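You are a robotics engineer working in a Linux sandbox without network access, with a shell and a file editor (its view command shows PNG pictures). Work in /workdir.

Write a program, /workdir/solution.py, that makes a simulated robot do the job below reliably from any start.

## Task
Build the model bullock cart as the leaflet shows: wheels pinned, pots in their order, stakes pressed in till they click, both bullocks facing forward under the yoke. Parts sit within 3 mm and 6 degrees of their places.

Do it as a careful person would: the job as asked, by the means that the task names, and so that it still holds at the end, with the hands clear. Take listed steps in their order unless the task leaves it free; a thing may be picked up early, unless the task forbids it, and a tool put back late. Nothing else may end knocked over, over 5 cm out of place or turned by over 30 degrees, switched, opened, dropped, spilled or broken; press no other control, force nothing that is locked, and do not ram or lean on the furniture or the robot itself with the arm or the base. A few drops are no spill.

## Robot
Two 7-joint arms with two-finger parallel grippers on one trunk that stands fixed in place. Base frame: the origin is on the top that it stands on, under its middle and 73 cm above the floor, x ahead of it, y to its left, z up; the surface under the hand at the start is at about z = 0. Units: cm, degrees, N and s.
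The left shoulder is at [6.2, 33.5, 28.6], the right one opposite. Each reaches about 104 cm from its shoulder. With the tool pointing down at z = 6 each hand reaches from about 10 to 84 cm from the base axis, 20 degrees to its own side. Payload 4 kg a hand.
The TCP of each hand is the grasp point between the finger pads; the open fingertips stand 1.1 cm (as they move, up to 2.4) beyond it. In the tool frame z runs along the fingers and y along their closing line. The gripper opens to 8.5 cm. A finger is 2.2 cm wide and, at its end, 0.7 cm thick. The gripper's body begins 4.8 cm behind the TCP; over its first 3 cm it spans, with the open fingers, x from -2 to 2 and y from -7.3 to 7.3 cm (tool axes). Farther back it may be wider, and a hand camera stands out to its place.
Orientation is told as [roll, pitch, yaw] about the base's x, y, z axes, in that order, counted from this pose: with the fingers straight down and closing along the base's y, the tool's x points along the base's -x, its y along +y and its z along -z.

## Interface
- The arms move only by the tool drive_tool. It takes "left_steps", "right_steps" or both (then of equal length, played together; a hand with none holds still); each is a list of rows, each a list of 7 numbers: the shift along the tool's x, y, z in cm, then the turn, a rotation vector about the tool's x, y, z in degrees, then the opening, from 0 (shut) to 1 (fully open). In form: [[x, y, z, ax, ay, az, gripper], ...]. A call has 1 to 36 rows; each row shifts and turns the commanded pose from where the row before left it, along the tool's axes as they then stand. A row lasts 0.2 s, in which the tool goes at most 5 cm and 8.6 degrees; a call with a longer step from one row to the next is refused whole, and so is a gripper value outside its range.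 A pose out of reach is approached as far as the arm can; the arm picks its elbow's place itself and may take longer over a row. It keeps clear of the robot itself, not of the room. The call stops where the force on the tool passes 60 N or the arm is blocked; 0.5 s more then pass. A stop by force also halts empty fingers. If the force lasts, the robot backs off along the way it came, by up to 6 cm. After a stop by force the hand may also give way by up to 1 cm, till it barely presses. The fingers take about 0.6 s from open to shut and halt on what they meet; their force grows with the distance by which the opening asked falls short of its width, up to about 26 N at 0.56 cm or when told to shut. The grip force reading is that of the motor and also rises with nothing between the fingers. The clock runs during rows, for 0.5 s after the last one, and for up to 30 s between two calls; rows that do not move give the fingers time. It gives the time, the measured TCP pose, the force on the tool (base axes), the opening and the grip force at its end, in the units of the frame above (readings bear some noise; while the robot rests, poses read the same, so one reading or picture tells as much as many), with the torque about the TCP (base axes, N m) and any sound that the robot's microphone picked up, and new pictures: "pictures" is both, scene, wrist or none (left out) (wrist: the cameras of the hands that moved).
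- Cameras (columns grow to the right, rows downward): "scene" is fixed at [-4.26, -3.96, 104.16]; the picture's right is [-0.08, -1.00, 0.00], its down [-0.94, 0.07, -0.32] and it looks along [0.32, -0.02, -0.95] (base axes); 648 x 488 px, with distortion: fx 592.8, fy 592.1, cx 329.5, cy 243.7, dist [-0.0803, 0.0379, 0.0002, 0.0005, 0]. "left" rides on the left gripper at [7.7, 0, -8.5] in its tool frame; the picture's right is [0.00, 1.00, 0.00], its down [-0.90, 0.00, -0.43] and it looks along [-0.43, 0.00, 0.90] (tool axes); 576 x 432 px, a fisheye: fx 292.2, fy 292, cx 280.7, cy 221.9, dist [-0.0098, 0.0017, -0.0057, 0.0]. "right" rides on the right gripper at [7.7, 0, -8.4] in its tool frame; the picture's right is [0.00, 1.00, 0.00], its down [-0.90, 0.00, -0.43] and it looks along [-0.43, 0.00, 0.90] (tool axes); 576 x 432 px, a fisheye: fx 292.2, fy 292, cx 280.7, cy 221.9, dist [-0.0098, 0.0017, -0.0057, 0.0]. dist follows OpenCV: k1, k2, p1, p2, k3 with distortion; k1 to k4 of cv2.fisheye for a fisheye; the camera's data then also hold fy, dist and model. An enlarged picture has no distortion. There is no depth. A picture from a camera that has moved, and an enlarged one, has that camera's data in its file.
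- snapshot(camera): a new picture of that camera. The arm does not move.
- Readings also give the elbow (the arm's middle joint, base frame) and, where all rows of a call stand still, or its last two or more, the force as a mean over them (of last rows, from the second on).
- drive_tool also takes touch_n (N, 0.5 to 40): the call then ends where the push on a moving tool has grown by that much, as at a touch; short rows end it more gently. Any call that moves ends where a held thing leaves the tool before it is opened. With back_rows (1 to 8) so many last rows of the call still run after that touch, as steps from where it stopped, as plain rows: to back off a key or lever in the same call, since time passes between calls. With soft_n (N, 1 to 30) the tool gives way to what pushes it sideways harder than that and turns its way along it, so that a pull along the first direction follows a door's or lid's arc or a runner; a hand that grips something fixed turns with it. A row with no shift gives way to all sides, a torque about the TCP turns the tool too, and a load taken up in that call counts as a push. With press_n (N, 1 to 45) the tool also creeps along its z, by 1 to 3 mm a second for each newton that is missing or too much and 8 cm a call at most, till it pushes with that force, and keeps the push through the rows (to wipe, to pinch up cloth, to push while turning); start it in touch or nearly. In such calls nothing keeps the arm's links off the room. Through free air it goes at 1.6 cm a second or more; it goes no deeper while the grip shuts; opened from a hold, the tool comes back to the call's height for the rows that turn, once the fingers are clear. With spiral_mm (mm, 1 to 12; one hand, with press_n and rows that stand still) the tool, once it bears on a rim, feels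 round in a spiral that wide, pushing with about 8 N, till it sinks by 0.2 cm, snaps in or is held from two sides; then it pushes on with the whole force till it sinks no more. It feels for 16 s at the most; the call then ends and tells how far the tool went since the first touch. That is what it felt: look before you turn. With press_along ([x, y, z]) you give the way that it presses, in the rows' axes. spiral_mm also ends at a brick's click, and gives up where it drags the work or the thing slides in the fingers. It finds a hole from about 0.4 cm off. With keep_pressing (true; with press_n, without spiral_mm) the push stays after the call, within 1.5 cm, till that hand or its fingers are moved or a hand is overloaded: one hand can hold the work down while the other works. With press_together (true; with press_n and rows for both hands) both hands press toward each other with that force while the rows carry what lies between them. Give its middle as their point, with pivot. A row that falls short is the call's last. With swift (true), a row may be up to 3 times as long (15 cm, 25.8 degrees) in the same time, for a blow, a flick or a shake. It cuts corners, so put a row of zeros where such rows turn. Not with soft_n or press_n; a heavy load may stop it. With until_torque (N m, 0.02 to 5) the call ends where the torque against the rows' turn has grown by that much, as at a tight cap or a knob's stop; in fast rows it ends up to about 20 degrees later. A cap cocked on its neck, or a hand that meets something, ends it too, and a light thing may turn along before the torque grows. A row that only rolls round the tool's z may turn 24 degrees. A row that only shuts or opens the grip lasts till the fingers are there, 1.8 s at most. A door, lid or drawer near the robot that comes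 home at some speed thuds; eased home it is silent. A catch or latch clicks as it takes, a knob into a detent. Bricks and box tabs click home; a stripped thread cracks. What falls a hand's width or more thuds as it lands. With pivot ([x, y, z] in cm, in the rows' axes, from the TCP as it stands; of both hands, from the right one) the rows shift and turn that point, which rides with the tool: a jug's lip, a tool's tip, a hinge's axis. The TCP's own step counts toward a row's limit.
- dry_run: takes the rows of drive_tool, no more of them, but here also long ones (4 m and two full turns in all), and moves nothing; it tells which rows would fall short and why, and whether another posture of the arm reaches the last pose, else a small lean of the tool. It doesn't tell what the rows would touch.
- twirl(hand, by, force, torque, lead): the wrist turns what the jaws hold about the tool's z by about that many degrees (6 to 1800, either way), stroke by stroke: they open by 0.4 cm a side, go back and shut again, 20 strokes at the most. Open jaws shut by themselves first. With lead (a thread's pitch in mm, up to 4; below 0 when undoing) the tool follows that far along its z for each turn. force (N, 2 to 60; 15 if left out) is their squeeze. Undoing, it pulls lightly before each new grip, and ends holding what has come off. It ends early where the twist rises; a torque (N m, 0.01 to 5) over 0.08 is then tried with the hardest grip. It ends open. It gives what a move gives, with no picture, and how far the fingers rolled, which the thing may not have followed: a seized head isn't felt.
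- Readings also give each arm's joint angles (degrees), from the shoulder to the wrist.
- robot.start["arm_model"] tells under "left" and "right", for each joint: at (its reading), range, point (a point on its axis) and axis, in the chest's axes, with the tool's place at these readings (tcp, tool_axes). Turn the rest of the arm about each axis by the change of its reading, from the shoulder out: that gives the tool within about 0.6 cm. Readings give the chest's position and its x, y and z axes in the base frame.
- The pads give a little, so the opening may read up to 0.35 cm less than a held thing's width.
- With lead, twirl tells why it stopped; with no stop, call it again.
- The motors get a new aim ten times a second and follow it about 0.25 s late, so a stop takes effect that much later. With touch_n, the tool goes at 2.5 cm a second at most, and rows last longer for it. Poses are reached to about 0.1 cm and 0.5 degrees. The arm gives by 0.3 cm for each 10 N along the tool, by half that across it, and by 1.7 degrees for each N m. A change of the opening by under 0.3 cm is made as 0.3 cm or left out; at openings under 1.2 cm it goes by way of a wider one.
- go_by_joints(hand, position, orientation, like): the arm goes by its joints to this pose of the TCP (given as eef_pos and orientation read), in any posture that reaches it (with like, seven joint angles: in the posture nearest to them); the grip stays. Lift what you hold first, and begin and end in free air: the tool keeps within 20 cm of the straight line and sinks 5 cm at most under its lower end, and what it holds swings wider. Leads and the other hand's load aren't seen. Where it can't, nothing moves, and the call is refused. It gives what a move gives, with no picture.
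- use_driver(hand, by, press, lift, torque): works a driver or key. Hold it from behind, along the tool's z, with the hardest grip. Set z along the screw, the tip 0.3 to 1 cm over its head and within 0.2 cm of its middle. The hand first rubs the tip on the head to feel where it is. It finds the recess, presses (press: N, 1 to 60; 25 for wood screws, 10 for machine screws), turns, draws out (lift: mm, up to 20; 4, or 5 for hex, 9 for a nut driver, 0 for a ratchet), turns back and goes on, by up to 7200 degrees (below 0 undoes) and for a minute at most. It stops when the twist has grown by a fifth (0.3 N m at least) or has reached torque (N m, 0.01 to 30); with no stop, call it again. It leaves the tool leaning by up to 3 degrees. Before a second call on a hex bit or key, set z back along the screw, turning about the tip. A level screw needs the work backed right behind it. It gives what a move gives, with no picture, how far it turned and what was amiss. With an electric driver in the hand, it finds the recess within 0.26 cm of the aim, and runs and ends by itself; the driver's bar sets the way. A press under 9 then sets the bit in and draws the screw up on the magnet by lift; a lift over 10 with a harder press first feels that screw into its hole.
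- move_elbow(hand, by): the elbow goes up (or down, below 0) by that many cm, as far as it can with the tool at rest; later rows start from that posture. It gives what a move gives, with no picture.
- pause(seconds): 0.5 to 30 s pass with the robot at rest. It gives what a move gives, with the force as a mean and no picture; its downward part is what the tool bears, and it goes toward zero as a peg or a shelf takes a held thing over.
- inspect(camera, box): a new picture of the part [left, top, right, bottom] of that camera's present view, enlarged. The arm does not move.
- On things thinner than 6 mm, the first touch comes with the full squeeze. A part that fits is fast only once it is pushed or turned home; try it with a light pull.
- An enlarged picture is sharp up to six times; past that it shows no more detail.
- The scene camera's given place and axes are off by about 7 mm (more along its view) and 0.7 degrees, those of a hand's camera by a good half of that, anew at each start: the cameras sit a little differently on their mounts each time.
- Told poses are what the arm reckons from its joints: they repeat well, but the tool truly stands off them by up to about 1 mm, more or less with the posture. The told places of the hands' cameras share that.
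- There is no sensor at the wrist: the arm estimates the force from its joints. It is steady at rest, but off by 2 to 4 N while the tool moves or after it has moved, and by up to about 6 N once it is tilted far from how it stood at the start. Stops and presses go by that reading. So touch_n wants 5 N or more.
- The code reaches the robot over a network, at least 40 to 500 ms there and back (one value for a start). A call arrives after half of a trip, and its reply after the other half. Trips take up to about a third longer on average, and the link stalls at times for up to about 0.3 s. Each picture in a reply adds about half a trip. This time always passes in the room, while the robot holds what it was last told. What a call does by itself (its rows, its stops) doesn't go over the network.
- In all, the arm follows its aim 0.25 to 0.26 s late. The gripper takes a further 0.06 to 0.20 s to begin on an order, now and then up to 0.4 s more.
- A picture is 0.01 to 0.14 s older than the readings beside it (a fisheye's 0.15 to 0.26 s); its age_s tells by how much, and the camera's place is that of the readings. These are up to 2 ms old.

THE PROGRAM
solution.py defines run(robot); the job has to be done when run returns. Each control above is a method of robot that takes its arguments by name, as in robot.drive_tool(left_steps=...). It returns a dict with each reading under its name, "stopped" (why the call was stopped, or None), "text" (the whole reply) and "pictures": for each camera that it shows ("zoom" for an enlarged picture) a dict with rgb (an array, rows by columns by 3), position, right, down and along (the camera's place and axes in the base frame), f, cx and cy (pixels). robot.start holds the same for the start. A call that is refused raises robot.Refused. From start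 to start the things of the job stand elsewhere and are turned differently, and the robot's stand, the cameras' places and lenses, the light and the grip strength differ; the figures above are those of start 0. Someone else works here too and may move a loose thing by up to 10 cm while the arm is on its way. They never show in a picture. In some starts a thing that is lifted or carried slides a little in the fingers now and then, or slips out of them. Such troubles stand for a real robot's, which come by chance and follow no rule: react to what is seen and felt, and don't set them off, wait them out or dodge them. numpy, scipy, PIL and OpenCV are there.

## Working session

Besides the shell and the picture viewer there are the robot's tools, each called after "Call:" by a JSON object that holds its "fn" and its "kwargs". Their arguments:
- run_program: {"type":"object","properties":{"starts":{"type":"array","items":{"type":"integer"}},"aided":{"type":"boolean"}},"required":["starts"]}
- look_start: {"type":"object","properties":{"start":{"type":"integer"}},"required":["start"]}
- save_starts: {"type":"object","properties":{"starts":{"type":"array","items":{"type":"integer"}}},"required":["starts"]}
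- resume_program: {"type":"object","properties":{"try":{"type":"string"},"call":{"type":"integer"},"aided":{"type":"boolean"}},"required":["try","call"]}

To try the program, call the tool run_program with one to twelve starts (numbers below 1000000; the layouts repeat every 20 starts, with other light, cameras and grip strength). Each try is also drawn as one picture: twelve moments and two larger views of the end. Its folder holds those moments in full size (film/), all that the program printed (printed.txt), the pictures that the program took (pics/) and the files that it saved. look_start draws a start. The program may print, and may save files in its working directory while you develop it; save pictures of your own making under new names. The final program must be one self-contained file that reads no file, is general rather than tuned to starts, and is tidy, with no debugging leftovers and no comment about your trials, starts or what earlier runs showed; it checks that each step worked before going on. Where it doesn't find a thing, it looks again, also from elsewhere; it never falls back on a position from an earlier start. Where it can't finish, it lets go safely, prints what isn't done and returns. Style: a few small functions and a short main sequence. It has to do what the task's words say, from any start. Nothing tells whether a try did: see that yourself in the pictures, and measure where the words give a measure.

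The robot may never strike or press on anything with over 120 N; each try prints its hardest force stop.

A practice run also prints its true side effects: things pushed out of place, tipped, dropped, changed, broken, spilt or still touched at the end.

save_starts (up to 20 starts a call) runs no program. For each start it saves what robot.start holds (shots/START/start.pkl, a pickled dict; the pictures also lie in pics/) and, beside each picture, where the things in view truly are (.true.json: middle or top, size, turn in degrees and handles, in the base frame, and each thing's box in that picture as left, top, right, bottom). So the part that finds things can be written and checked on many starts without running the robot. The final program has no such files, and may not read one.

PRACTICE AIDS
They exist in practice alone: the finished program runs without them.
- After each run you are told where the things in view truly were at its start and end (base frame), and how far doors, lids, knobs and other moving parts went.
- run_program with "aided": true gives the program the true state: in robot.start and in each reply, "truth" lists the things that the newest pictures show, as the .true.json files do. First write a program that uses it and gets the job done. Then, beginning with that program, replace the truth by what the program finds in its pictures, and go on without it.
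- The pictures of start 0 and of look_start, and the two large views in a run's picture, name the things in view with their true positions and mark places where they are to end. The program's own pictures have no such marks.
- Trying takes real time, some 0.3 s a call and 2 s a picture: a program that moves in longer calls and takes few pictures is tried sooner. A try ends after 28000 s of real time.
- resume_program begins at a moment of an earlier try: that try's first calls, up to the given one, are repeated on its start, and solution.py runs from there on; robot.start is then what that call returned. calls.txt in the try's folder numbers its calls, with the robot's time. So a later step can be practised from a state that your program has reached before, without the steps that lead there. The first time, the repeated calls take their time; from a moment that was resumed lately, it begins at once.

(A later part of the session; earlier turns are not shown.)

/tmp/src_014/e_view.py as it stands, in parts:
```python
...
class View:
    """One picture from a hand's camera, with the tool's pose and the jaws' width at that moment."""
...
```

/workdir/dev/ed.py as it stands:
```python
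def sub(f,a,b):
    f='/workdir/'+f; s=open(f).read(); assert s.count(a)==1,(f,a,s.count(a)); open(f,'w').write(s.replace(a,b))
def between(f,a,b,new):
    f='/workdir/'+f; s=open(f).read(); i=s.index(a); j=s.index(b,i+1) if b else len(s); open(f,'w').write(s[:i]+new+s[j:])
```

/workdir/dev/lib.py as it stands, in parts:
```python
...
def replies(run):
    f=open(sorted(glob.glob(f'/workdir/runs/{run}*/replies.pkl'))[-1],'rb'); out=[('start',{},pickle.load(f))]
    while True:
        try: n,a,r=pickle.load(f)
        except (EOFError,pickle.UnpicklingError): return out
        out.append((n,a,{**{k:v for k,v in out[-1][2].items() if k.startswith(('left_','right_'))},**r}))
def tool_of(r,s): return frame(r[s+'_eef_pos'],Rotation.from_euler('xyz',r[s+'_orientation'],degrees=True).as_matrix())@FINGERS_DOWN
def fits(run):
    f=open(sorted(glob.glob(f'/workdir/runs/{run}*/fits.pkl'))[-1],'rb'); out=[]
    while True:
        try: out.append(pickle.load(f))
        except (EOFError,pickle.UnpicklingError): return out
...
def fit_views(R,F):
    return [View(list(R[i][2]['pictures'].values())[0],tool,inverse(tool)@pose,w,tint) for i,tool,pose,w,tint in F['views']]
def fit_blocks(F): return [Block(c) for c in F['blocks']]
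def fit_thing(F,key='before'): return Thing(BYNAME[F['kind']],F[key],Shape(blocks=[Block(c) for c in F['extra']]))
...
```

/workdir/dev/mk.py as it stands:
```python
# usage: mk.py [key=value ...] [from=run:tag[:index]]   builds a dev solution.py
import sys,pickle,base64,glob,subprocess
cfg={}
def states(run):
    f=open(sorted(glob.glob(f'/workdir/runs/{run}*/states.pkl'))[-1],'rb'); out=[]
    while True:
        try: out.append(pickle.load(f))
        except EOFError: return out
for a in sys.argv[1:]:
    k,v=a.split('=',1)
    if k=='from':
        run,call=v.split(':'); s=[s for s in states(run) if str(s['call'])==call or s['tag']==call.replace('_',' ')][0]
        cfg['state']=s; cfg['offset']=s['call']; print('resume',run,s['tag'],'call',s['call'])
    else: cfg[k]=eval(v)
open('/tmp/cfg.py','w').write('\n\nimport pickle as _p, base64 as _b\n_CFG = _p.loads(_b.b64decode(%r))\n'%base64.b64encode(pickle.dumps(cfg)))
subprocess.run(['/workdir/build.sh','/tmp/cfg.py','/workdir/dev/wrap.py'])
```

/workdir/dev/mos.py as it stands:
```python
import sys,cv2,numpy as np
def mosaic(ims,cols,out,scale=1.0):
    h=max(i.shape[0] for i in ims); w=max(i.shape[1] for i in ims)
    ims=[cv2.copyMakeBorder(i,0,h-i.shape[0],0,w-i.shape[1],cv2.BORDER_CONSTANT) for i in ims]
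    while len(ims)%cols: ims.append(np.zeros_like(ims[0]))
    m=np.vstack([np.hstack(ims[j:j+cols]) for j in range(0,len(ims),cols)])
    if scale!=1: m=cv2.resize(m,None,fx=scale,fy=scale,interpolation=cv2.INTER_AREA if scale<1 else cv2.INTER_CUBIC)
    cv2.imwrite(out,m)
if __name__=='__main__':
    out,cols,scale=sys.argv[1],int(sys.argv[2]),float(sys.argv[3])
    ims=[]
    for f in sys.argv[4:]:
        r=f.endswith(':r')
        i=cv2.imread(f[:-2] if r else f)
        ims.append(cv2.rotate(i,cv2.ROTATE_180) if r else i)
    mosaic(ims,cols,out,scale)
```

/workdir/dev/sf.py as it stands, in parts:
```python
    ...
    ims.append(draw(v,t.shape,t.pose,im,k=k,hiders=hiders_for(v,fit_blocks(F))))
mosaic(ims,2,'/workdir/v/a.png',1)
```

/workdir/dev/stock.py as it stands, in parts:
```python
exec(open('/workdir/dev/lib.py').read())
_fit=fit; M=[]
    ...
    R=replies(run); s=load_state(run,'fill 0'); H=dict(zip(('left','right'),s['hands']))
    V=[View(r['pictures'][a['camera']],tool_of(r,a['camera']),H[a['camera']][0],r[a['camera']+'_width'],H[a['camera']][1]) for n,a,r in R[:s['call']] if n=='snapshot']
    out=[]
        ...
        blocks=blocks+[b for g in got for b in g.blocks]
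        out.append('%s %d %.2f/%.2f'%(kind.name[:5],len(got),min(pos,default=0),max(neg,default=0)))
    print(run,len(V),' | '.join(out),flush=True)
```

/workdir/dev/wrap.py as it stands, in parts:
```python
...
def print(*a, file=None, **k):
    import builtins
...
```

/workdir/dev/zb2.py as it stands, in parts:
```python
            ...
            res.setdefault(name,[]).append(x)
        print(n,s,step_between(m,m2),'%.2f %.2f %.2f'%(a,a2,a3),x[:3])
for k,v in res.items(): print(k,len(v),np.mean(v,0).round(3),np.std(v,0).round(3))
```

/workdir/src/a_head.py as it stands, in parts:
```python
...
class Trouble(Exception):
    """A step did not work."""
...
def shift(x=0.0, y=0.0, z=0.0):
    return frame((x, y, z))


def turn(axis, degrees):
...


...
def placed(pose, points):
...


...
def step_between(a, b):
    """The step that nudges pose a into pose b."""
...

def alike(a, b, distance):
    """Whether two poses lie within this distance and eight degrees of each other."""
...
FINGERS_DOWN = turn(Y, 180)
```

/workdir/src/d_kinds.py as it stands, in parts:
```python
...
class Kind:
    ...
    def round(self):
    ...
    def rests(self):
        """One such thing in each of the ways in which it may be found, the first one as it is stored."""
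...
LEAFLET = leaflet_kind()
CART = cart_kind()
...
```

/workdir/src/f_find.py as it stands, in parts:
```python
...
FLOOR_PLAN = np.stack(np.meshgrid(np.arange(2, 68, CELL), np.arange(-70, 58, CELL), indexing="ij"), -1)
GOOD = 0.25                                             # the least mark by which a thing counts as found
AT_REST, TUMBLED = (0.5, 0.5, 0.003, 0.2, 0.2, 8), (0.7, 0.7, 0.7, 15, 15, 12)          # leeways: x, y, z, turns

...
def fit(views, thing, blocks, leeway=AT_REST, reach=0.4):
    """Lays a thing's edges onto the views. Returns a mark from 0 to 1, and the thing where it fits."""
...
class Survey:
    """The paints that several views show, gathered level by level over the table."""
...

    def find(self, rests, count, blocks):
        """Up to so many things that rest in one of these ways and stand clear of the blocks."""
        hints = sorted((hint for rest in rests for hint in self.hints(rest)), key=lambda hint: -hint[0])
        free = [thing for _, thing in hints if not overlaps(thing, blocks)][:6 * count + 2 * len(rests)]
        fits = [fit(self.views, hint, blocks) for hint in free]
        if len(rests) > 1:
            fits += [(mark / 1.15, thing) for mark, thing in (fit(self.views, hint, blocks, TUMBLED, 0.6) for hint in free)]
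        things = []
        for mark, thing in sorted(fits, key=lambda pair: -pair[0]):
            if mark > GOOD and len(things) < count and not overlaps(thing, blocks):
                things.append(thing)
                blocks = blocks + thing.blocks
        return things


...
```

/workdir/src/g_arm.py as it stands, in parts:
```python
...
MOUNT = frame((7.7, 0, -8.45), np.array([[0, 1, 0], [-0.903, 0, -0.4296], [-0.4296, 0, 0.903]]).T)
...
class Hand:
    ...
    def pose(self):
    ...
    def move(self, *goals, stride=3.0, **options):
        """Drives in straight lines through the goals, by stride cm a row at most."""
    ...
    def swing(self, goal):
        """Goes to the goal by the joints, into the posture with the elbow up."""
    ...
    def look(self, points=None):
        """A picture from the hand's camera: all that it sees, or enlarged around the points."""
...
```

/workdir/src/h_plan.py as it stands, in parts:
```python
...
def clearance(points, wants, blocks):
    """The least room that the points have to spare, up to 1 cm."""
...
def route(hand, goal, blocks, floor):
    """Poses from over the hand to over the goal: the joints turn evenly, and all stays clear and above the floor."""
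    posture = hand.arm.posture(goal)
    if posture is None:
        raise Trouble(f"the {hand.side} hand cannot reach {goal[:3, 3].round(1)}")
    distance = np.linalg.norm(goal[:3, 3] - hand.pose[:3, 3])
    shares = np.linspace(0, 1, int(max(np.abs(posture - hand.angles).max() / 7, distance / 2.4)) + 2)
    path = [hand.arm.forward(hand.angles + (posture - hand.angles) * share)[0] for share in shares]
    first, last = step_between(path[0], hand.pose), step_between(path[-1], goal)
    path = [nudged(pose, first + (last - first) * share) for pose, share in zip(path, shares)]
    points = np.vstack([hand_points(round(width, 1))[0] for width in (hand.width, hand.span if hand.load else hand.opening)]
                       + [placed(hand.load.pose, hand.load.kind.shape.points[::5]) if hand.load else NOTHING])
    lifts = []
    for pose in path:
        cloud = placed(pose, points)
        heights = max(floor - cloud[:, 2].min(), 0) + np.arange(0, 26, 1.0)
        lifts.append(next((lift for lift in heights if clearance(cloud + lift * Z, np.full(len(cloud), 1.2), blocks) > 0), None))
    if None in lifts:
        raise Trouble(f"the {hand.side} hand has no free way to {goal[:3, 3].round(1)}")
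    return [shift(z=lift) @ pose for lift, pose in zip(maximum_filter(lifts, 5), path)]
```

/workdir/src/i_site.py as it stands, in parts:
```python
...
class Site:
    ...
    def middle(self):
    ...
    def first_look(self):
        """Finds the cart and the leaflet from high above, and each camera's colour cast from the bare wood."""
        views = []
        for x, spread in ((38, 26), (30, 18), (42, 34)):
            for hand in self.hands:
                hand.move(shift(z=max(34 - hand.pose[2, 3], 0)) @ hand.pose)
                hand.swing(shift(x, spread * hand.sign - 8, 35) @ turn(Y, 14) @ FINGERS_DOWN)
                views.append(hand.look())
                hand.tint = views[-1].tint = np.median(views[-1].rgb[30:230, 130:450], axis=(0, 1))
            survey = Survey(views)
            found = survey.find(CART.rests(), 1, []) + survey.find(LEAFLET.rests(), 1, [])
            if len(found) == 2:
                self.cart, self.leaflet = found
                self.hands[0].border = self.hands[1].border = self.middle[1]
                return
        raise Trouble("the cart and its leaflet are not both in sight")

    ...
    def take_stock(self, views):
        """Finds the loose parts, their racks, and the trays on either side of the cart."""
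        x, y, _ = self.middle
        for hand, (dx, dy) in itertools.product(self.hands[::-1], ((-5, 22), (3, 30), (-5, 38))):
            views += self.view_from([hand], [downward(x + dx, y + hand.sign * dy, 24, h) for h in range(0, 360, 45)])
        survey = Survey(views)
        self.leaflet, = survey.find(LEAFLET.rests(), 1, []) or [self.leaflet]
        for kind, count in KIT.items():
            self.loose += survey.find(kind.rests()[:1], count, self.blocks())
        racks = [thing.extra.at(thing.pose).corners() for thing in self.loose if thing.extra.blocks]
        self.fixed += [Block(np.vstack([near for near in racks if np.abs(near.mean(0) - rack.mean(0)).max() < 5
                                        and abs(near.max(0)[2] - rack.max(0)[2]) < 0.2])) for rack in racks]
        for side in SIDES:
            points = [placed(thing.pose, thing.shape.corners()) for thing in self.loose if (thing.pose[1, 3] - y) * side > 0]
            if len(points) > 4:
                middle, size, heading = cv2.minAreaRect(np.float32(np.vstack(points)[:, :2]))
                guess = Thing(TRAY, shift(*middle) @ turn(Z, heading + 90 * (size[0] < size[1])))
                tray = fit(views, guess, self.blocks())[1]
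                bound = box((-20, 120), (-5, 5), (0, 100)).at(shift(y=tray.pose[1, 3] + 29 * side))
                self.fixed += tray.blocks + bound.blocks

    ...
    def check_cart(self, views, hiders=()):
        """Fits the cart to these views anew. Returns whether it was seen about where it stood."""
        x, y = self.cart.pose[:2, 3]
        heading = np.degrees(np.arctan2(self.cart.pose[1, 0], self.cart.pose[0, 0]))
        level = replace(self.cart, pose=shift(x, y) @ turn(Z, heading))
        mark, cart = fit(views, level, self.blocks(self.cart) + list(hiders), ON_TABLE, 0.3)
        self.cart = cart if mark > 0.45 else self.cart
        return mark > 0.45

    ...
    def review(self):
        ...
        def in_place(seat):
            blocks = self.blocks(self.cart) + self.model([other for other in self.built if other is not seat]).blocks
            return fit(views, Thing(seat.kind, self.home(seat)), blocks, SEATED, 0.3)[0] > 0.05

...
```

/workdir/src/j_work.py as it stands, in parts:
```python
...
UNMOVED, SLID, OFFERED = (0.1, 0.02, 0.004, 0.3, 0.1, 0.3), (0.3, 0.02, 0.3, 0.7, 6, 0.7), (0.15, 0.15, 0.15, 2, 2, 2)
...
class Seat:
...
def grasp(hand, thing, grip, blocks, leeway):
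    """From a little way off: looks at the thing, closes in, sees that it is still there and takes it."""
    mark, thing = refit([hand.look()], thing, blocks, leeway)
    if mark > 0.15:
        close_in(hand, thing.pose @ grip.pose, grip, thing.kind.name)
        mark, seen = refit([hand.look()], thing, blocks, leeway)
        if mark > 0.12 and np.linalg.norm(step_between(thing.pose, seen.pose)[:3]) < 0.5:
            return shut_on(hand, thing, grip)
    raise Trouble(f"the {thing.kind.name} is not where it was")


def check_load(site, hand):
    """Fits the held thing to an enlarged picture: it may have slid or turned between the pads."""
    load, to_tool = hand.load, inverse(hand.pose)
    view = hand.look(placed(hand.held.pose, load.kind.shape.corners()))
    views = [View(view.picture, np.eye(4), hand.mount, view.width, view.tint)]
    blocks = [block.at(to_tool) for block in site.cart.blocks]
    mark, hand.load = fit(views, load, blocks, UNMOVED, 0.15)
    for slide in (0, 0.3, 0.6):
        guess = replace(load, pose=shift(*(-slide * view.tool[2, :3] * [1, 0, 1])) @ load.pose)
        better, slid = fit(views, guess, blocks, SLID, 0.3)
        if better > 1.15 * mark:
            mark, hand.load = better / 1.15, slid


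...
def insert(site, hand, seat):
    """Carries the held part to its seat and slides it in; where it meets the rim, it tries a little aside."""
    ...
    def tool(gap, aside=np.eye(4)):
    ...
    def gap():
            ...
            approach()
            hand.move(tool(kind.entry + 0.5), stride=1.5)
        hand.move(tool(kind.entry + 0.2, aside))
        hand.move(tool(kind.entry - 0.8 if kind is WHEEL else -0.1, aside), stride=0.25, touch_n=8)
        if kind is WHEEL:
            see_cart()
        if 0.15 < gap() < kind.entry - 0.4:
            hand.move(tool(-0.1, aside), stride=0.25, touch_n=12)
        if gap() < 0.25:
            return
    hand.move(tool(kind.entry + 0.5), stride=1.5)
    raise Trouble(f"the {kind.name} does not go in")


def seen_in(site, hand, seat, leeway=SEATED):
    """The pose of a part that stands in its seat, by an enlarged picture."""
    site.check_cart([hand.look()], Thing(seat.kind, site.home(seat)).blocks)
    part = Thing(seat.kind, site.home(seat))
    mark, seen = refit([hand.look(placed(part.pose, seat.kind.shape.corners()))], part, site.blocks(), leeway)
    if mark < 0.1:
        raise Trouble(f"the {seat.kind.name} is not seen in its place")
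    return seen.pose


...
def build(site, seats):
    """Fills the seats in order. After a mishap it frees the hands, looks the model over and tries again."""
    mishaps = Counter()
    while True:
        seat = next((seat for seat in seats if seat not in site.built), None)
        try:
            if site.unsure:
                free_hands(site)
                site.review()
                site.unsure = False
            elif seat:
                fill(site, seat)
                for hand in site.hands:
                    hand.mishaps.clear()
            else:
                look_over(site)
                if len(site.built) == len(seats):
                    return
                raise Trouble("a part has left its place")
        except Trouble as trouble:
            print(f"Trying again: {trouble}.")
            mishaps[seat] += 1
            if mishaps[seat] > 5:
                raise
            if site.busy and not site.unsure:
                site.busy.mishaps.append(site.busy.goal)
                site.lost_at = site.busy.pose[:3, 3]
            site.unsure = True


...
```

```bash
cd /workdir; python3 - <<'E'
import sys; sys.path.insert(0,'dev')
from ed import *
sub('src/f_find.py','GOOD = 0.25                                             # the least mark by which a thing counts as found\n',
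 'SURE, FOUND, STILL_THERE = 0.35, 0.17, 0.1              # the least marks: for large things, for parts, for a second look\n')
sub('src/f_find.py','def find(self, rests, count, blocks):','def find(self, rests, count, blocks, least=FOUND):')
sub('src/f_find.py','mark > GOOD and','mark > least and')
sub('src/i_site.py','survey.find(CART.rests(), 1, []) + survey.find(LEAFLET.rests(), 1, [])','survey.find(CART.rests(), 1, [], SURE) + survey.find(LEAFLET.rests(), 1, [], SURE)')
sub('src/i_site.py','survey.find(LEAFLET.rests(), 1, []) or','survey.find(LEAFLET.rests(), 1, [], SURE) or')
sub('src/i_site.py','''        self.cart = cart if mark > 0.45 else self.cart
        return mark > 0.45''','''        self.cart = cart if mark > 0.23 else self.cart
        return mark > 0.23''')
sub('src/i_site.py','SEATED, 0.3)[0] > 0.05','SEATED, 0.3)[0] > STILL_THERE')
sub('src/j_work.py','    if mark > 0.15:\n','    if mark > STILL_THERE:\n')
sub('src/j_work.py','if mark > 0.12 and','if mark > STILL_THERE and')
sub('src/j_work.py','    if mark < 0.1:\n','    if mark < STILL_THERE:\n')
sub('src/j_work.py','        if gap() < 0.25:\n','        if gap() < min(0.25 + 0.15 * attempt, kind.entry - 0.4):\n')
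sub('src/j_work.py','mishaps[seat] > 5','mishaps[seat] > 7')
between('src/h_plan.py','    lifts = []\n','    return [shift(z=lift)','''
    def lift_for(cloud):
        for room, lift in itertools.product((1.2, 0.1), max(floor - cloud[:, 2].min(), 0) + np.arange(0, 26, 1.0)):
            if clearance(cloud + lift * Z, np.full(len(cloud), room), blocks) > 0:
                return lift
        raise Trouble(f"the {hand.side} hand has no free way to {goal[:3, 3].round(1)}")

    lifts = [lift_for(placed(pose, points)) for pose in path]
''')
E
cat > dev/inhand.py <<'E'
# how often would check_load accept a slide, and by how much
exec(open('/workdir/dev/lib.py').read())
for run in sys.argv[1:]:
    R=replies(run); FF=fits(run); out={}
    for F in FF:
        if F['args'] and tuple(F['args'][0])==UNMOVED:
            v=fit_views(R,F); t=fit_thing(F); b=fit_blocks(F); tool=tool_of(R[F['call']][2],R[F['call']][1]['camera'])
            m0,t0=fit(v,t,b,UNMOVED,0.15); best=(0,None)
            for slide in (0,0.3,0.6):
                g=replace(t,pose=shift(*(-slide*tool[2,:3]*[1,0,1]))@t.pose); best=max(best,fit(v,g,b,SLID,0.3),key=lambda p:p[0])
            out.setdefault(F['kind'].split()[-1],[]).append((F['call'],m0,best[0]/m0,step_between(t0.pose,best[1].pose)))
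    print(run,{k:round(float(max(x[2] for x in v)),2) for k,v in out.items()})
    for k,v in out.items():
        for x in v:
            if x[2]>1.15: print('   ',k,x[0],'%.2f %.2f'%x[1:3],x[3])
E
(python3 dev/inhand.py 020 018_start9 > /tmp/a.txt &  python3 dev/inhand.py 018_start4 018_start7 018_start12 > /tmp/b.txt; wait); cat /tmp/a.txt /tmp/b.txt
```

```text
020 {'bullock': 1.62, 'yoke': 1.1}
    bullock 137 0.31 1.15 [-0.15 -0.   -0.07  0.04 -2.55 -0.14]
    bullock 281 0.19 1.50 [-0.12 -0.    0.11 -0.02 -0.3  -0.02]
    bullock 285 0.29 1.17 [-0.1  -0.    0.   -0.   -1.49 -0.06]
    bullock 298 0.18 1.25 [ 0.2  -0.   -0.27  0.13  0.26  0.13]
    bullock 301 0.22 1.62 [ 0.04 -0.01 -0.2  -0.12 -0.67  0.02]
    bullock 322 0.39 1.15 [-0.02  0.   -0.02 -0.   -0.43 -0.01]
    bullock 451 0.26 1.62 [ 0.13 -0.   -0.01 -0.    0.94  0.18]
018_start4 {'wheel': 1.09, 'linchpin': 1.06, 'pot': 1.1, 'stake': 1.3, 'rail': 1.33, 'bullock': 2.11, 'yoke': 1.15}
    stake 461 0.39 1.19 [-0.06  0.01  0.09 -0.06  0.18  0.  ]
    stake 565 0.32 1.20 [-0.1  -0.    0.11  0.15 -0.1  -0.04]
    stake 568 0.32 1.27 [-0.09  0.    0.09 -0.01 -0.27  0.  ]
    stake 571 0.29 1.30 [-0.09  0.    0.08  0.01 -0.47 -0.  ]
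    rail 602 0.61 1.25 [-0.07 -0.01  0.11  0.23 -0.33  0.01]
    rail 605 0.56 1.32 [-0.07 -0.    0.11 -0.02 -0.34 -0.01]
    rail 608 0.56 1.32 [-0.07 -0.    0.11  0.   -0.43 -0.  ]
    rail 625 0.58 1.33 [-0.04 -0.01  0.07  0.29  0.48 -0.  ]
    bullock 648 0.21 1.93 [ 0.09 -0.    0.05  0.33  1.2  -0.43]
    bullock 672 0.21 2.11 [ 0.12 -0.01  0.05 -0.02  1.23  0.23]
018_start7 {'wheel': 1.12, 'linchpin': 1.08, 'pot': 1.1, 'stake': 1.2, 'rail': 1.12, 'bullock': 1.43, 'yoke': 1.08}
    stake 532 0.45 1.20 [-0.05  0.    0.02 -0.01 -0.79 -0.  ]
    bullock 606 0.25 1.43 [ 0.01 -0.01  0.03  0.2   0.68 -0.2 ]
    bullock 612 0.29 1.23 [ 0.01 -0.   -0.01 -0.07 -0.02  0.09]
    bullock 633 0.32 1.21 [ 0.04  0.   -0.01 -0.02  0.55  0.07]
018_start12 {'wheel': 1.07, 'linchpin': 1.14, 'pot': 1.72, 'stake': 1.16, 'rail': 1.15, 'bullock': 1.65, 'yoke': 1.15}
    pot 194 0.28 1.72 [ 0.07 -0.   -0.15 -0.01 -0.15 -0.  ]
    pot 261 0.38 1.20 [ 0.03  0.   -0.07  0.13 -0.25 -0.  ]
    stake 449 0.44 1.16 [-0.04 -0.    0.01  0.   -0.73  0.  ]
    rail 539 0.66 1.15 [-0.07  0.    0.06  0.04  0.16 -0.03]
    bullock 556 0.27 1.65 [ 0.07 -0.01  0.02  0.19  0.79 -0.25]
    bullock 579 0.37 1.17 [ 0.01  0.    0.02  0.4   0.48 -0.52]
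    bullock 585 0.30 1.16 [ 0.02  0.    0.01  0.22  0.47 -0.37]
    yoke 603 0.58 1.15 [-0.02 -0.    0.06  0.23  0.41 -0.01]/workdir/dev/inhand.py:11: RuntimeWarning: invalid value encountered in scalar divide
  out.setdefault(F['kind'].split()[-1],[]).append((F['call'],m0,best[0]/m0,step_between(t0.pose,best[1].pose)))
Traceback (most recent call last):
  File "/workdir/dev/inhand.py", line 11, in <module>
    out.setdefault(F['kind'].split()[-1],[]).append((F['call'],m0,best[0]/m0,step_between(t0.pose,best[1].pose)))
                                                                                                  ^^^^^^^^^^^^
AttributeError: 'NoneType' object has no attribute 'pose'
```

```bash
cd /workdir; sed -i 's/if better > 1.15 \* mark:/if better > 1.3 * mark:/; s#mark, hand.load = better / 1.15, slid#mark, hand.load = better / 1.3, slid#' src/j_work.py; sed -i 's#(mark / 1.15, thing) for mark#(mark / 1.3, thing) for mark#' src/f_find.py; cat dev/judge.py | head -40; cat dev/brief.py; python3 dev/mk.py drops="range(18)" skip=True
```

```text
# end state of aided runs against the truth, and the troubles on the way
exec(open('/workdir/dev/lib.py').read())
import re
NAME={'wheel':'cart wheel','linchpin':'brass linchpin','stake':'yellow stake','rail':'side rail','yoke':'red yoke','bullock':'toy bullock'}
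MID={'wheel':(0,0,0),'linchpin':(0,0,-.15),'stake':(0,0,1.95),'rail':(0,0,.5),'yoke':(0,0,.5),'bullock':(1.93,0,4.53)}
for pat in [a for a in sys.argv[1:] if a[0]!='-']:
  for d in sorted(glob.glob(f'/workdir/runs/{pat}*'),key=lambda d:(d[:17],len(d),d)):
    log=open(d+'/log.txt').read().splitlines(); f=open(d+'/replies.pkl','rb'); R=[pickle.load(f)]
    while True:
        try: R.append(pickle.load(f)[2])
        except Exception: break
    out=[]; T=[t for r in R[-45:] for t in r.get('truth') or []]
    if T and 'Not finished' not in ' '.join(log[-300:]):
        c=[t for t in T if t['name']=='cart body'][-1]; C=shift(*c['centre'][:2],0)@turn(Z,c['yaw'])@shift(-8.5); worst=(0,'')
        for i,s in enumerate(seats_for(('orange','purple','teal'))):
            h=placed(C@s.pose,MID.get(s.kind.name,(0,0,2.5))); ts=[t for t in T if t['name']==NAME.get(s.kind.name,s.kind.name) and np.linalg.norm(h-t['centre'])<1.5]
            if not ts:
                if s.kind is not STAKE: out.append(f'{s.kind.name}{i}?')
                continue
            e=placed(inverse(C),ts[-1]['centre'])-placed(inverse(C),h); tilt=ts[-1].get('tilt',0); worst=max(worst,(np.linalg.norm(e),s.kind.name))
            if np.linalg.norm(e)>0.28 or tilt>3 or s.kind is PIN: out.append(f'{s.kind.name[:5]}{i}:{np.linalg.norm(e):.2f}/{tilt}')
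        out.append('worst %.2f %s'%worst)
    print(d.split('/')[-1],len(R),'calls','%.0fs'%R[-1].get('clock',0),*out)
    if '-q' not in sys.argv:
      for l in log:
        if l.startswith(('!!','>> Not','>> The')) or re.match(r'\S*(Error|Trouble|_Stop)',l): print('    ',l[:170])
import sys,re,glob
f=sorted(glob.glob(f'/workdir/runs/{sys.argv[1]}*/log.txt'))[-1]
a=int(sys.argv[2]) if len(sys.argv)>2 else 0; b=int(sys.argv[3]) if len(sys.argv)>3 else 10**6
n=0
for l in open(f):
    m=re.match(r'\s+#(\d+)',l)
    if m: n=int(m[1])
    if not a<=n<=b: continue
    if m and not re.search('stop|heard|press_n|touch_n|spiral',l): continue
    print(re.sub(r'\s+',' ',l.replace('np.float64',''))[:150])
1731 solution.py
```

Call:
{"fn": "run_program", "kwargs": {"starts": [16,18], "aided": true}}

```text
start 16: the program ran to its end; ended at 55 s after 19 calls; force stops 0; side effects: none; picture: runs/021_start16/film.png
truly, at the start (base frame, cm): cart body middle [38.3, -14.5, 4.8], turned -85.0 degrees; cart wheel middle [29.8, 9.8, 5.1], turned 0.0 degrees; brass linchpin middle [34.6, 15.3, 2.2], turned 0.0 degrees; side rail middle [31.2, -51.2, 1.1], turned -2.0 degrees; toy bullock middle [30.1, -42.3, 5.1], turned -2.0 degrees; cart wheel middle [43.8, 9.8, 5.1], turned 0.0 degrees; brass linchpin middle [39.0, 15.3, 2.2], turned 0.0 degrees; side rail middle [31.3, -47.0, 1.1], turned -2.0 degrees; toy bullock middle [30.3, -37.1, 5.1], turned -2.0 degrees; orange pot middle [47.2, -38.6, 3.1], turned -2.0 degrees; purple pot middle [46.7, -51.0, 3.1], turned -2.0 degrees; teal pot middle [46.9, -44.8, 3.1], turned -2.0 degrees; red yoke middle [42.2, -42.1, 1.1], turned -2.0 degrees; yellow stake middle [25.8, 22.0, 3.5], turned 0.0 degrees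; yellow stake middle [30.2, 22.0, 3.5], turned 0.0 degrees; yellow stake middle [34.6, 22.0, 3.5], turned 0.0 degrees
truly, at the end (base frame, cm): cart body middle [38.3, -14.5, 4.8], turned -85.0 degrees; cart wheel middle [29.8, 9.8, 5.1], turned 0.0 degrees; brass linchpin middle [34.6, 15.3, 2.2], turned 0.0 degrees; side rail middle [31.2, -51.2, 1.1], turned -2.0 degrees; toy bullock middle [30.1, -42.3, 5.1], turned -2.0 degrees; cart wheel middle [43.8, 9.8, 5.1], turned 0.0 degrees; brass linchpin middle [39.0, 15.3, 2.2], turned 0.0 degrees; side rail middle [31.3, -47.0, 1.1], turned -2.0 degrees; toy bullock middle [30.3, -37.1, 5.1], turned -2.0 degrees; orange pot middle [47.2, -38.6, 3.1], turned -2.0 degrees; purple pot middle [46.7, -51.0, 3.1], turned -2.0 degrees; teal pot middle [46.9, -44.8, 3.1], turned -2.0 degrees; red yoke middle [42.2, -42.1, 1.1], turned -2.0 degrees; yellow stake middle [25.8, 22.0, 3.5], turned 0.0 degrees; yellow stake middle [30.2, 22.0, 3.5], turned 0.0 degrees; yellow stake middle [34.6, 22.0, 3.5], turned 0.0 degrees
Not finished: the cart and its leaflet are not both in sight. Not built in: all parts.

start 18: the program ran to its end; ended at 59 s after 19 calls; force stops 0; side effects: none; picture: runs/021_start18/film.png
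truly, at the start (base frame, cm): cart body middle [24.9, -15.9, 4.8], turned -87.0 degrees; cart wheel middle [19.7, 9.2, 5.1], turned 1.0 degrees; brass linchpin middle [24.4, 14.7, 2.2], turned 1.0 degrees; side rail middle [21.8, -52.2, 1.1], turned 0.0 degrees; toy bullock middle [20.4, -43.4, 5.1], turned 0.0 degrees; cart wheel middle [33.7, 9.3, 5.1], turned 1.0 degrees; brass linchpin middle [28.8, 14.8, 2.2], turned 1.0 degrees; side rail middle [21.8, -48.0, 1.1], turned 0.0 degrees; toy bullock middle [20.4, -38.2, 5.1], turned 0.0 degrees; orange pot middle [37.3, -39.0, 3.1], turned 0.0 degrees; purple pot middle [37.3, -51.4, 3.1], turned 0.0 degrees; teal pot middle [37.3, -45.2, 3.1], turned 0.0 degrees; red yoke middle [32.4, -42.7, 1.1], turned 0.0 degrees; yellow stake middle [15.5, 21.4, 3.5], turned 1.0 degrees; yellow stake middle [19.9, 21.4, 3.5], turned 1.0 degrees; yellow stake middle [24.3, 21.4, 3.5], turned 1.0 degrees
truly, at the end (base frame, cm): cart body middle [24.9, -15.9, 4.8], turned -87.0 degrees; cart wheel middle [19.7, 9.2, 5.1], turned 1.0 degrees; brass linchpin middle [24.4, 14.7, 2.2], turned 1.0 degrees; side rail middle [21.8, -52.2, 1.1], turned 0.0 degrees; toy bullock middle [20.4, -43.4, 5.1], turned 0.0 degrees; cart wheel middle [33.7, 9.3, 5.1], turned 1.0 degrees; brass linchpin middle [28.8, 14.8, 2.2], turned 1.0 degrees; side rail middle [21.8, -48.0, 1.1], turned 0.0 degrees; toy bullock middle [20.4, -38.2, 5.1], turned 0.0 degrees; orange pot middle [37.3, -39.0, 3.1], turned 0.0 degrees; purple pot middle [37.3, -51.4, 3.1], turned 0.0 degrees; teal pot middle [37.3, -45.2, 3.1], turned 0.0 degrees; red yoke middle [32.4, -42.7, 1.1], turned 0.0 degrees; yellow stake middle [15.5, 21.4, 3.5], turned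 1.0 degrees; yellow stake middle [19.9, 21.4, 3.5], turned 1.0 degrees; yellow stake middle [24.3, 21.4, 3.5], turned 1.0 degrees
Not finished: the cart and its leaflet are not both in sight. Not built in: all parts.
```

```bash
cd /workdir; cut -c1-200 runs/021_start16/log.txt | head -24; cut -c1-200 runs/021_start18/log.txt | grep find; python3 - <<'E'
exec(open('/workdir/dev/lib.py').read())
ims=[]
for run in ('021_start16','021_start18'):
    R=replies(run)
    ims+=[cv2.cvtColor(np.uint8(r['pictures'][a['camera']]['rgb']),cv2.COLOR_RGB2BGR) for n,a,r in R if n=='snapshot'][:2]
mosaic(ims,2,'/workdir/v/a.png',1)
E
```

```text
   #1 l 1r  [45.94 -0.26 36.31] [ 0.   0.  -0.1] F [0.  0.1 0. ] w 8.53 
   #2 go_by_joints left 
   #3 snapshot left 
   #4 r 1r  [ 48.67 -51.35  34.18] [-0.1  0.   0.1] F [ 0.   0.  -0.1] w 8.53 
   #5 go_by_joints right 
   #6 snapshot right 
  find cart 1 got [] marks [0.31, 0.1, 0.1, 0.09, 0.09, 0.09, 0.08, 0.08] 0.9s
  find leaflet 1 got [([53.3, -14.6, -0.0], [0.0, -0.0, 1.0])] marks [0.53, 0.17, 0.17, 0.15, 0.11, 0.11, 0.09, 0.03] 0.7s
   #7 l 1r  [38.   18.04 35.01] [-0.1 14.   0. ] F [ 1.2 -0.5  1.5] w 8.53 
   #8 go_by_joints left 
   #9 snapshot left 
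   #10 r 1r  [ 37.99 -33.99  35.03] [-0.1 14.1  0.1] F [ 1.7 -0.2 -1.9] w 8.53 
   #11 go_by_joints right 
   #12 snapshot right 
  find cart 1 got [] marks [0.28, 0.1, 0.1, 0.08, 0.08, 0.07, 0.07, 0.05] 1.3s
  find leaflet 1 got [([53.3, -14.6, -0.0], [0.0, -0.0, 1.0])] marks [0.46, 0.15, 0.15, 0.11, 0.07, 0.06, 0.05, 0.04] 0.8s
   #13 l 1r  [29.97 10.   34.97] [-0.1 14.   0. ] F [1.9 1.6 2.1] w 8.53 
   #14 go_by_joints left 
   #15 snapshot left 
   #16 r 1r  [ 30.05 -26.03  35.  ] [ 0.  14.  -0.2] F [-0.8  0.3  0.3] w 8.53 
   #17 go_by_joints right 
   #18 snapshot right 
  find cart 1 got [] marks [0.28, 0.11, 0.11, 0.08, 0.08, 0.08, 0.07, 0.06] 1.9s
  find leaflet 1 got [([53.3, -14.6, -0.0], [-0.0, -0.0, 1.0])] marks [0.41, 0.17, 0.16, 0.11, 0.09, 0.05, 0.05, 0.04] 1.0s
  find cart 1 got [] marks [0.31, 0.1, 0.09, 0.09, 0.08, 0.07, 0.07, 0.06] 0.8s
  find leaflet 1 got [([42.6, -15.5, -0.0], [0.01, 0.01, 1.0])] marks [0.88, 0.1, 0.1, 0.07, 0.03, 0.02, 0.02, 0.02] 0.7s
  find cart 1 got [] marks [0.29, 0.09, 0.09, 0.09, 0.08, 0.08, 0.07, 0.05] 1.3s
  find leaflet 1 got [([42.6, -15.5, -0.0], [0.01, 0.01, 1.0])] marks [0.75, 0.07, 0.07, 0.07, 0.07, 0.03, 0.02, 0.02] 0.8s
  find cart 1 got [] marks [0.28, 0.09, 0.09, 0.08, 0.08, 0.07, 0.07, 0.06] 1.8s
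  find leaflet 1 got [([42.7, -15.6, -0.0], [0.02, 0.01, 1.0])] marks [0.74, 0.1, 0.08, 0.05, 0.05, 0.02, 0.02, 0.01] 1.0s
```

View /workdir/v/a.png

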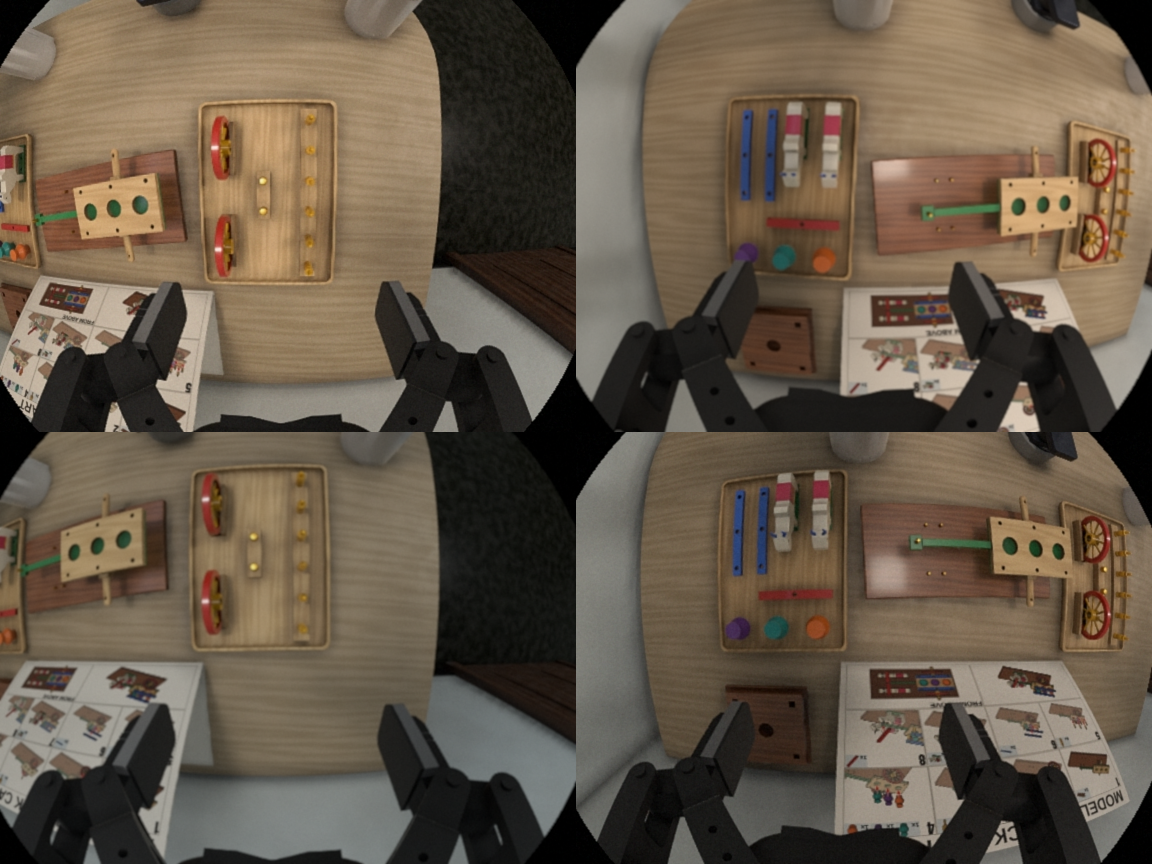

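```bash
cd /workdir; cat > dev/first.py <<'E'
exec(open('/workdir/dev/lib.py').read())
_fit=fit; M=[]
def fit(*a,**k):
    r=_fit(*a,**k); M.append(r); return r
for d in sorted(glob.glob('/workdir/runs/0[12][1-8]_start*')):
    try:
        f=open(d+'/replies.pkl','rb'); R=[pickle.load(f)]+[pickle.load(f) for _ in range(6)]
        if R[2][0]!='go_by_joints': continue
    except Exception: continue
    rd=dict(R[0]); V=[]
    for n,a,r in R[1:]:
        rd.update(r)
        if n=='snapshot':
            s=a['camera']; v=View(r['pictures'][s],tool_of(rd,s),MOUNT,rd[s+'_width']); v.tint=np.median(v.rgb[30:230,130:450],axis=(0,1)); V.append(v)
    S=Survey(V); out=[]
    for kind in (CART,LEAFLET):
        M.clear(); got=S.find(kind.rests(),1,[],0); m=sorted(M,key=lambda p:-p[0])
        out.append('%.2f/%.2f'%(m[0][0],max([x for x,t in m if not alike(t.pose,m[0][1].pose,2)],default=0)))
    print(d[-11:],*out,end=' | ')
E
python3 dev/first.py
```

```text
/016_start2 0.46/0.14 0.72/0.40 | /016_start3 0.25/0.14 0.54/0.05 | /016_start4 0.68/0.16 0.84/0.39 | /016_start5 0.22/0.11 0.29/0.12 | /016_start6 0.38/0.14 0.43/0.04 | /016_start7 0.38/0.16 0.75/0.20 | 017_start11 0.43/0.17 0.74/0.30 | 017_start15 0.50/0.16 0.97/0.04 | 017_start17 0.47/0.14 0.50/0.12 | 017_start19 0.33/0.11 0.36/0.07 | 018_start12 0.41/0.11 0.62/0.12 | 018_start13 0.30/0.13 0.51/0.13 | 018_start14 0.30/0.12 0.35/0.05 | /018_start4 0.68/0.16 0.84/0.39 | /018_start7 0.38/0.16 0.71/0.15 | /018_start9 0.17/0.14 0.39/0.07 | 021_start16 0.31/0.10 0.53/0.17 | 021_start18 0.31/0.10 0.88/0.10 | 
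```

```bash
cd /workdir; python3 - <<'E'
s=open('dev/first.py').read()
s=s.replace("S=Survey(V); out=[]\n    for kind in (CART,LEAFLET):","out=[]\n    for kind,S in itertools.product((CART,LEAFLET),[Survey([v]) for v in V]):")
s=s.replace("m=sorted(M,key=lambda p:-p[0])","m=sorted(M,key=lambda p:-p[0]) or [(0,None)]").replace("if not alike(","if t and not alike(").replace("end=' | '","end='\\n'")
open('dev/first2.py','w').write(s)
E
python3 dev/first2.py
```

```text
/016_start2 0.78/0.16 0.78/0.24 0.68/0.10 0.99/0.40
/016_start3 0.68/0.17 0.78/0.24 0.75/0.30 0.01/0.00
/016_start4 0.74/0.16 0.80/0.21 0.94/0.47 0.97/0.38
/016_start5 0.80/0.21 0.79/0.19 1.00/0.11 1.00/0.19
/016_start6 0.71/0.19 0.64/0.16 0.63/0.35 0.01/0.01
/016_start7 0.71/0.22 0.83/0.23 0.97/0.19 0.86/0.27
017_start11 0.84/0.23 0.74/0.17 0.96/0.21 0.00/0.00
017_start15 0.82/0.21 0.72/0.22 0.87/0.42 0.99/0.01
017_start17 0.81/0.24 0.84/0.22 1.00/0.08 0.03/0.00
017_start19 0.81/0.22 0.75/0.18 0.98/0.26 1.00/0.19
018_start12 0.81/0.18 0.83/0.21 0.79/0.27 1.00/0.00
018_start13 0.78/0.21 0.77/0.20 1.00/0.12 1.00/0.07
018_start14 0.79/0.22 0.70/0.19 0.88/0.19 0.01/0.01
/018_start4 0.74/0.16 0.80/0.21 0.94/0.47 0.97/0.38
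/018_start7 0.72/0.22 0.83/0.23 0.96/0.47 0.86/0.19
/018_start9 0.62/0.21 0.80/0.23 0.86/0.12 0.99/0.16
021_start16 0.82/0.24 0.75/0.17 1.00/0.42 0.91/0.40
021_start18 0.61/0.17 0.69/0.20 0.90/0.06 0.10/0.06
```

```bash
cd /workdir; python3 - <<'E'
import sys; sys.path.insert(0,'dev')
from ed import *
between('src/i_site.py','        views = []\n        for x, spread in','        raise Trouble("the cart and its','''        carts, leaflets = [], []
        for x, spread in ((38, 26), (30, 18), (42, 34), (44, 12), (34, 4)):
            for hand in self.hands:
                hand.move(shift(z=max(34 - hand.pose[2, 3], 0)) @ hand.pose)
                hand.swing(shift(x, spread * hand.sign - 8, 35) @ turn(Y, 14) @ FINGERS_DOWN)
                view = hand.look()
                hand.tint = view.tint = np.median(view.rgb[30:230, 130:450], axis=(0, 1))
                carts += Survey([view]).find(CART.rests(), 1, [], SURE)
                leaflets += Survey([view]).find(LEAFLET.rests(), 1, [], SURE)
            if carts and leaflets:
                self.cart, self.leaflet = carts[0], leaflets[0]
                self.hands[0].border = self.hands[1].border = self.middle[1]
                return
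'''.replace(", (44, 12), (34, 4)",", (46, 18)"))
sub('src/f_find.py','= 0.35, 0.17, 0.1 ','= 0.5, 0.17, 0.1  ')
E
python3 dev/mk.py drops="range(18)" skip=True
```

```text
1731 solution.py
```

Call:
{"fn": "run_program", "kwargs": {"starts": [16,18], "aided": true}}

```text
start 16: the program ran to its end; ended at 5019 s after 2625 calls; force stops 0; side effects: none; picture: runs/022_start16/film.png
truly, at the start (base frame, cm): cart body middle [38.3, -14.5, 4.8], turned -85.0 degrees; cart wheel middle [29.8, 9.8, 5.1], turned 0.0 degrees; brass linchpin middle [34.6, 15.3, 2.2], turned 0.0 degrees; side rail middle [31.2, -51.2, 1.1], turned -2.0 degrees; toy bullock middle [30.1, -42.3, 5.1], turned -2.0 degrees; cart wheel middle [43.8, 9.8, 5.1], turned 0.0 degrees; brass linchpin middle [39.0, 15.3, 2.2], turned 0.0 degrees; side rail middle [31.3, -47.0, 1.1], turned -2.0 degrees; toy bullock middle [30.3, -37.1, 5.1], turned -2.0 degrees; orange pot middle [47.2, -38.6, 3.1], turned -2.0 degrees; purple pot middle [46.7, -51.0, 3.1], turned -2.0 degrees; teal pot middle [46.9, -44.8, 3.1], turned -2.0 degrees; red yoke middle [42.2, -42.1, 1.1], turned -2.0 degrees; yellow stake middle [25.8, 22.0, 3.5], turned 0.0 degrees; yellow stake middle [30.2, 22.0, 3.5], turned 0.0 degrees; yellow stake middle [34.6, 22.0, 3.5], turned 0.0 degrees
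truly, at the end (base frame, cm): cart body middle [38.2, -14.5, 4.8], turned -84.0 degrees; cart wheel middle [43.1, -5.5, 6.3], turned 96.0 degrees; brass linchpin middle [29.7, -6.8, 6.8], turned -147.0 degrees; side rail middle [34.2, -6.4, 12.3], turned 96.0 degrees; toy bullock middle [42.8, -21.6, 6.1], turned -84.0 degrees; cart wheel middle [31.7, -6.6, 6.3], turned -85.0 degrees; brass linchpin middle [49.2, -5.2, 0.6], turned 17.0 degrees; side rail middle [40.6, -5.6, 11.0], turned 96.0 degrees; toy bullock middle [35.1, -22.5, 6.1], turned -85.0 degrees; orange pot middle [36.9, -1.4, 10.2], turned 43.0 degrees; purple pot middle [37.3, -6.0, 10.2], turned -90.0 degrees; teal pot middle [37.8, -10.6, 10.2], turned 144.0 degrees; red yoke middle [39.2, -24.2, 8.7], turned -84.0 degrees; yellow stake middle [40.0, 0.2, 10.4], turned 35.0 degrees; yellow stake middle [34.8, -12.3, 10.4], turned -99.0 degrees; yellow stake middle [37.4, 19.7, 1.2], turned -99.0 degrees

start 18: the program ran to its end; ended at 4321 s after 2221 calls; force stops 0; side effects: none; picture: runs/022_start18/film.png
truly, at the start (base frame, cm): cart body middle [24.9, -15.9, 4.8], turned -87.0 degrees; cart wheel middle [19.7, 9.2, 5.1], turned 1.0 degrees; brass linchpin middle [24.4, 14.7, 2.2], turned 1.0 degrees; side rail middle [21.8, -52.2, 1.1], turned 0.0 degrees; toy bullock middle [20.4, -43.4, 5.1], turned 0.0 degrees; cart wheel middle [33.7, 9.3, 5.1], turned 1.0 degrees; brass linchpin middle [28.8, 14.8, 2.2], turned 1.0 degrees; side rail middle [21.8, -48.0, 1.1], turned 0.0 degrees; toy bullock middle [20.4, -38.2, 5.1], turned 0.0 degrees; orange pot middle [37.3, -39.0, 3.1], turned 0.0 degrees; purple pot middle [37.3, -51.4, 3.1], turned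 0.0 degrees; teal pot middle [37.3, -45.2, 3.1], turned 0.0 degrees; red yoke middle [32.4, -42.7, 1.1], turned 0.0 degrees; yellow stake middle [15.5, 21.4, 3.5], turned 1.0 degrees; yellow stake middle [19.9, 21.4, 3.5], turned 1.0 degrees; yellow stake middle [24.3, 21.4, 3.5], turned 1.0 degrees
truly, at the end (base frame, cm): cart body middle [27.5, -20.0, 5.8], turned -77.0 degrees; cart wheel middle [19.7, 9.2, 5.1], turned 1.0 degrees; brass linchpin middle [24.4, 14.7, 2.2], turned 1.0 degrees; side rail middle [21.6, -52.9, 1.1], turned -2.0 degrees; toy bullock middle [20.4, -44.1, 5.1], turned -2.0 degrees; cart wheel middle [-3.4, -13.7, 1.1], turned 160.0 degrees; brass linchpin middle [12.3, -11.5, 0.6], turned -166.0 degrees; side rail middle [21.7, -48.7, 1.1], turned -2.0 degrees; toy bullock middle [20.6, -38.8, 5.1], turned -1.0 degrees; orange pot middle [24.4, -6.9, 10.3], turned 12.0 degrees; purple pot middle [43.0, -56.7, 2.1], turned -103.0 degrees; teal pot middle [37.3, -45.9, 3.1], turned -1.0 degrees; red yoke middle [32.5, -43.7, 1.1], turned -2.0 degrees; yellow stake middle [15.5, 21.4, 3.5], turned 1.0 degrees; yellow stake middle [19.9, 21.4, 3.5], turned 1.0 degrees; yellow stake middle [24.3, 21.4, 3.5], turned 1.0 degrees
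Not finished: the right hand was stopped: stopped in row 3 (right hand): the arm was blocked; the commanded pose is now the measured one. Not built in: wheel, wheel, linchpin, linchpin, purple pot, teal pot, stake, stake, stake, stake, stake, stake, rail, rail, bullock, bullock, yoke.
The hands could not be cleared: the right hand was stopped: stopped in row 2 (right hand): the arm was blocked; the commanded pose is now the measured one.
```

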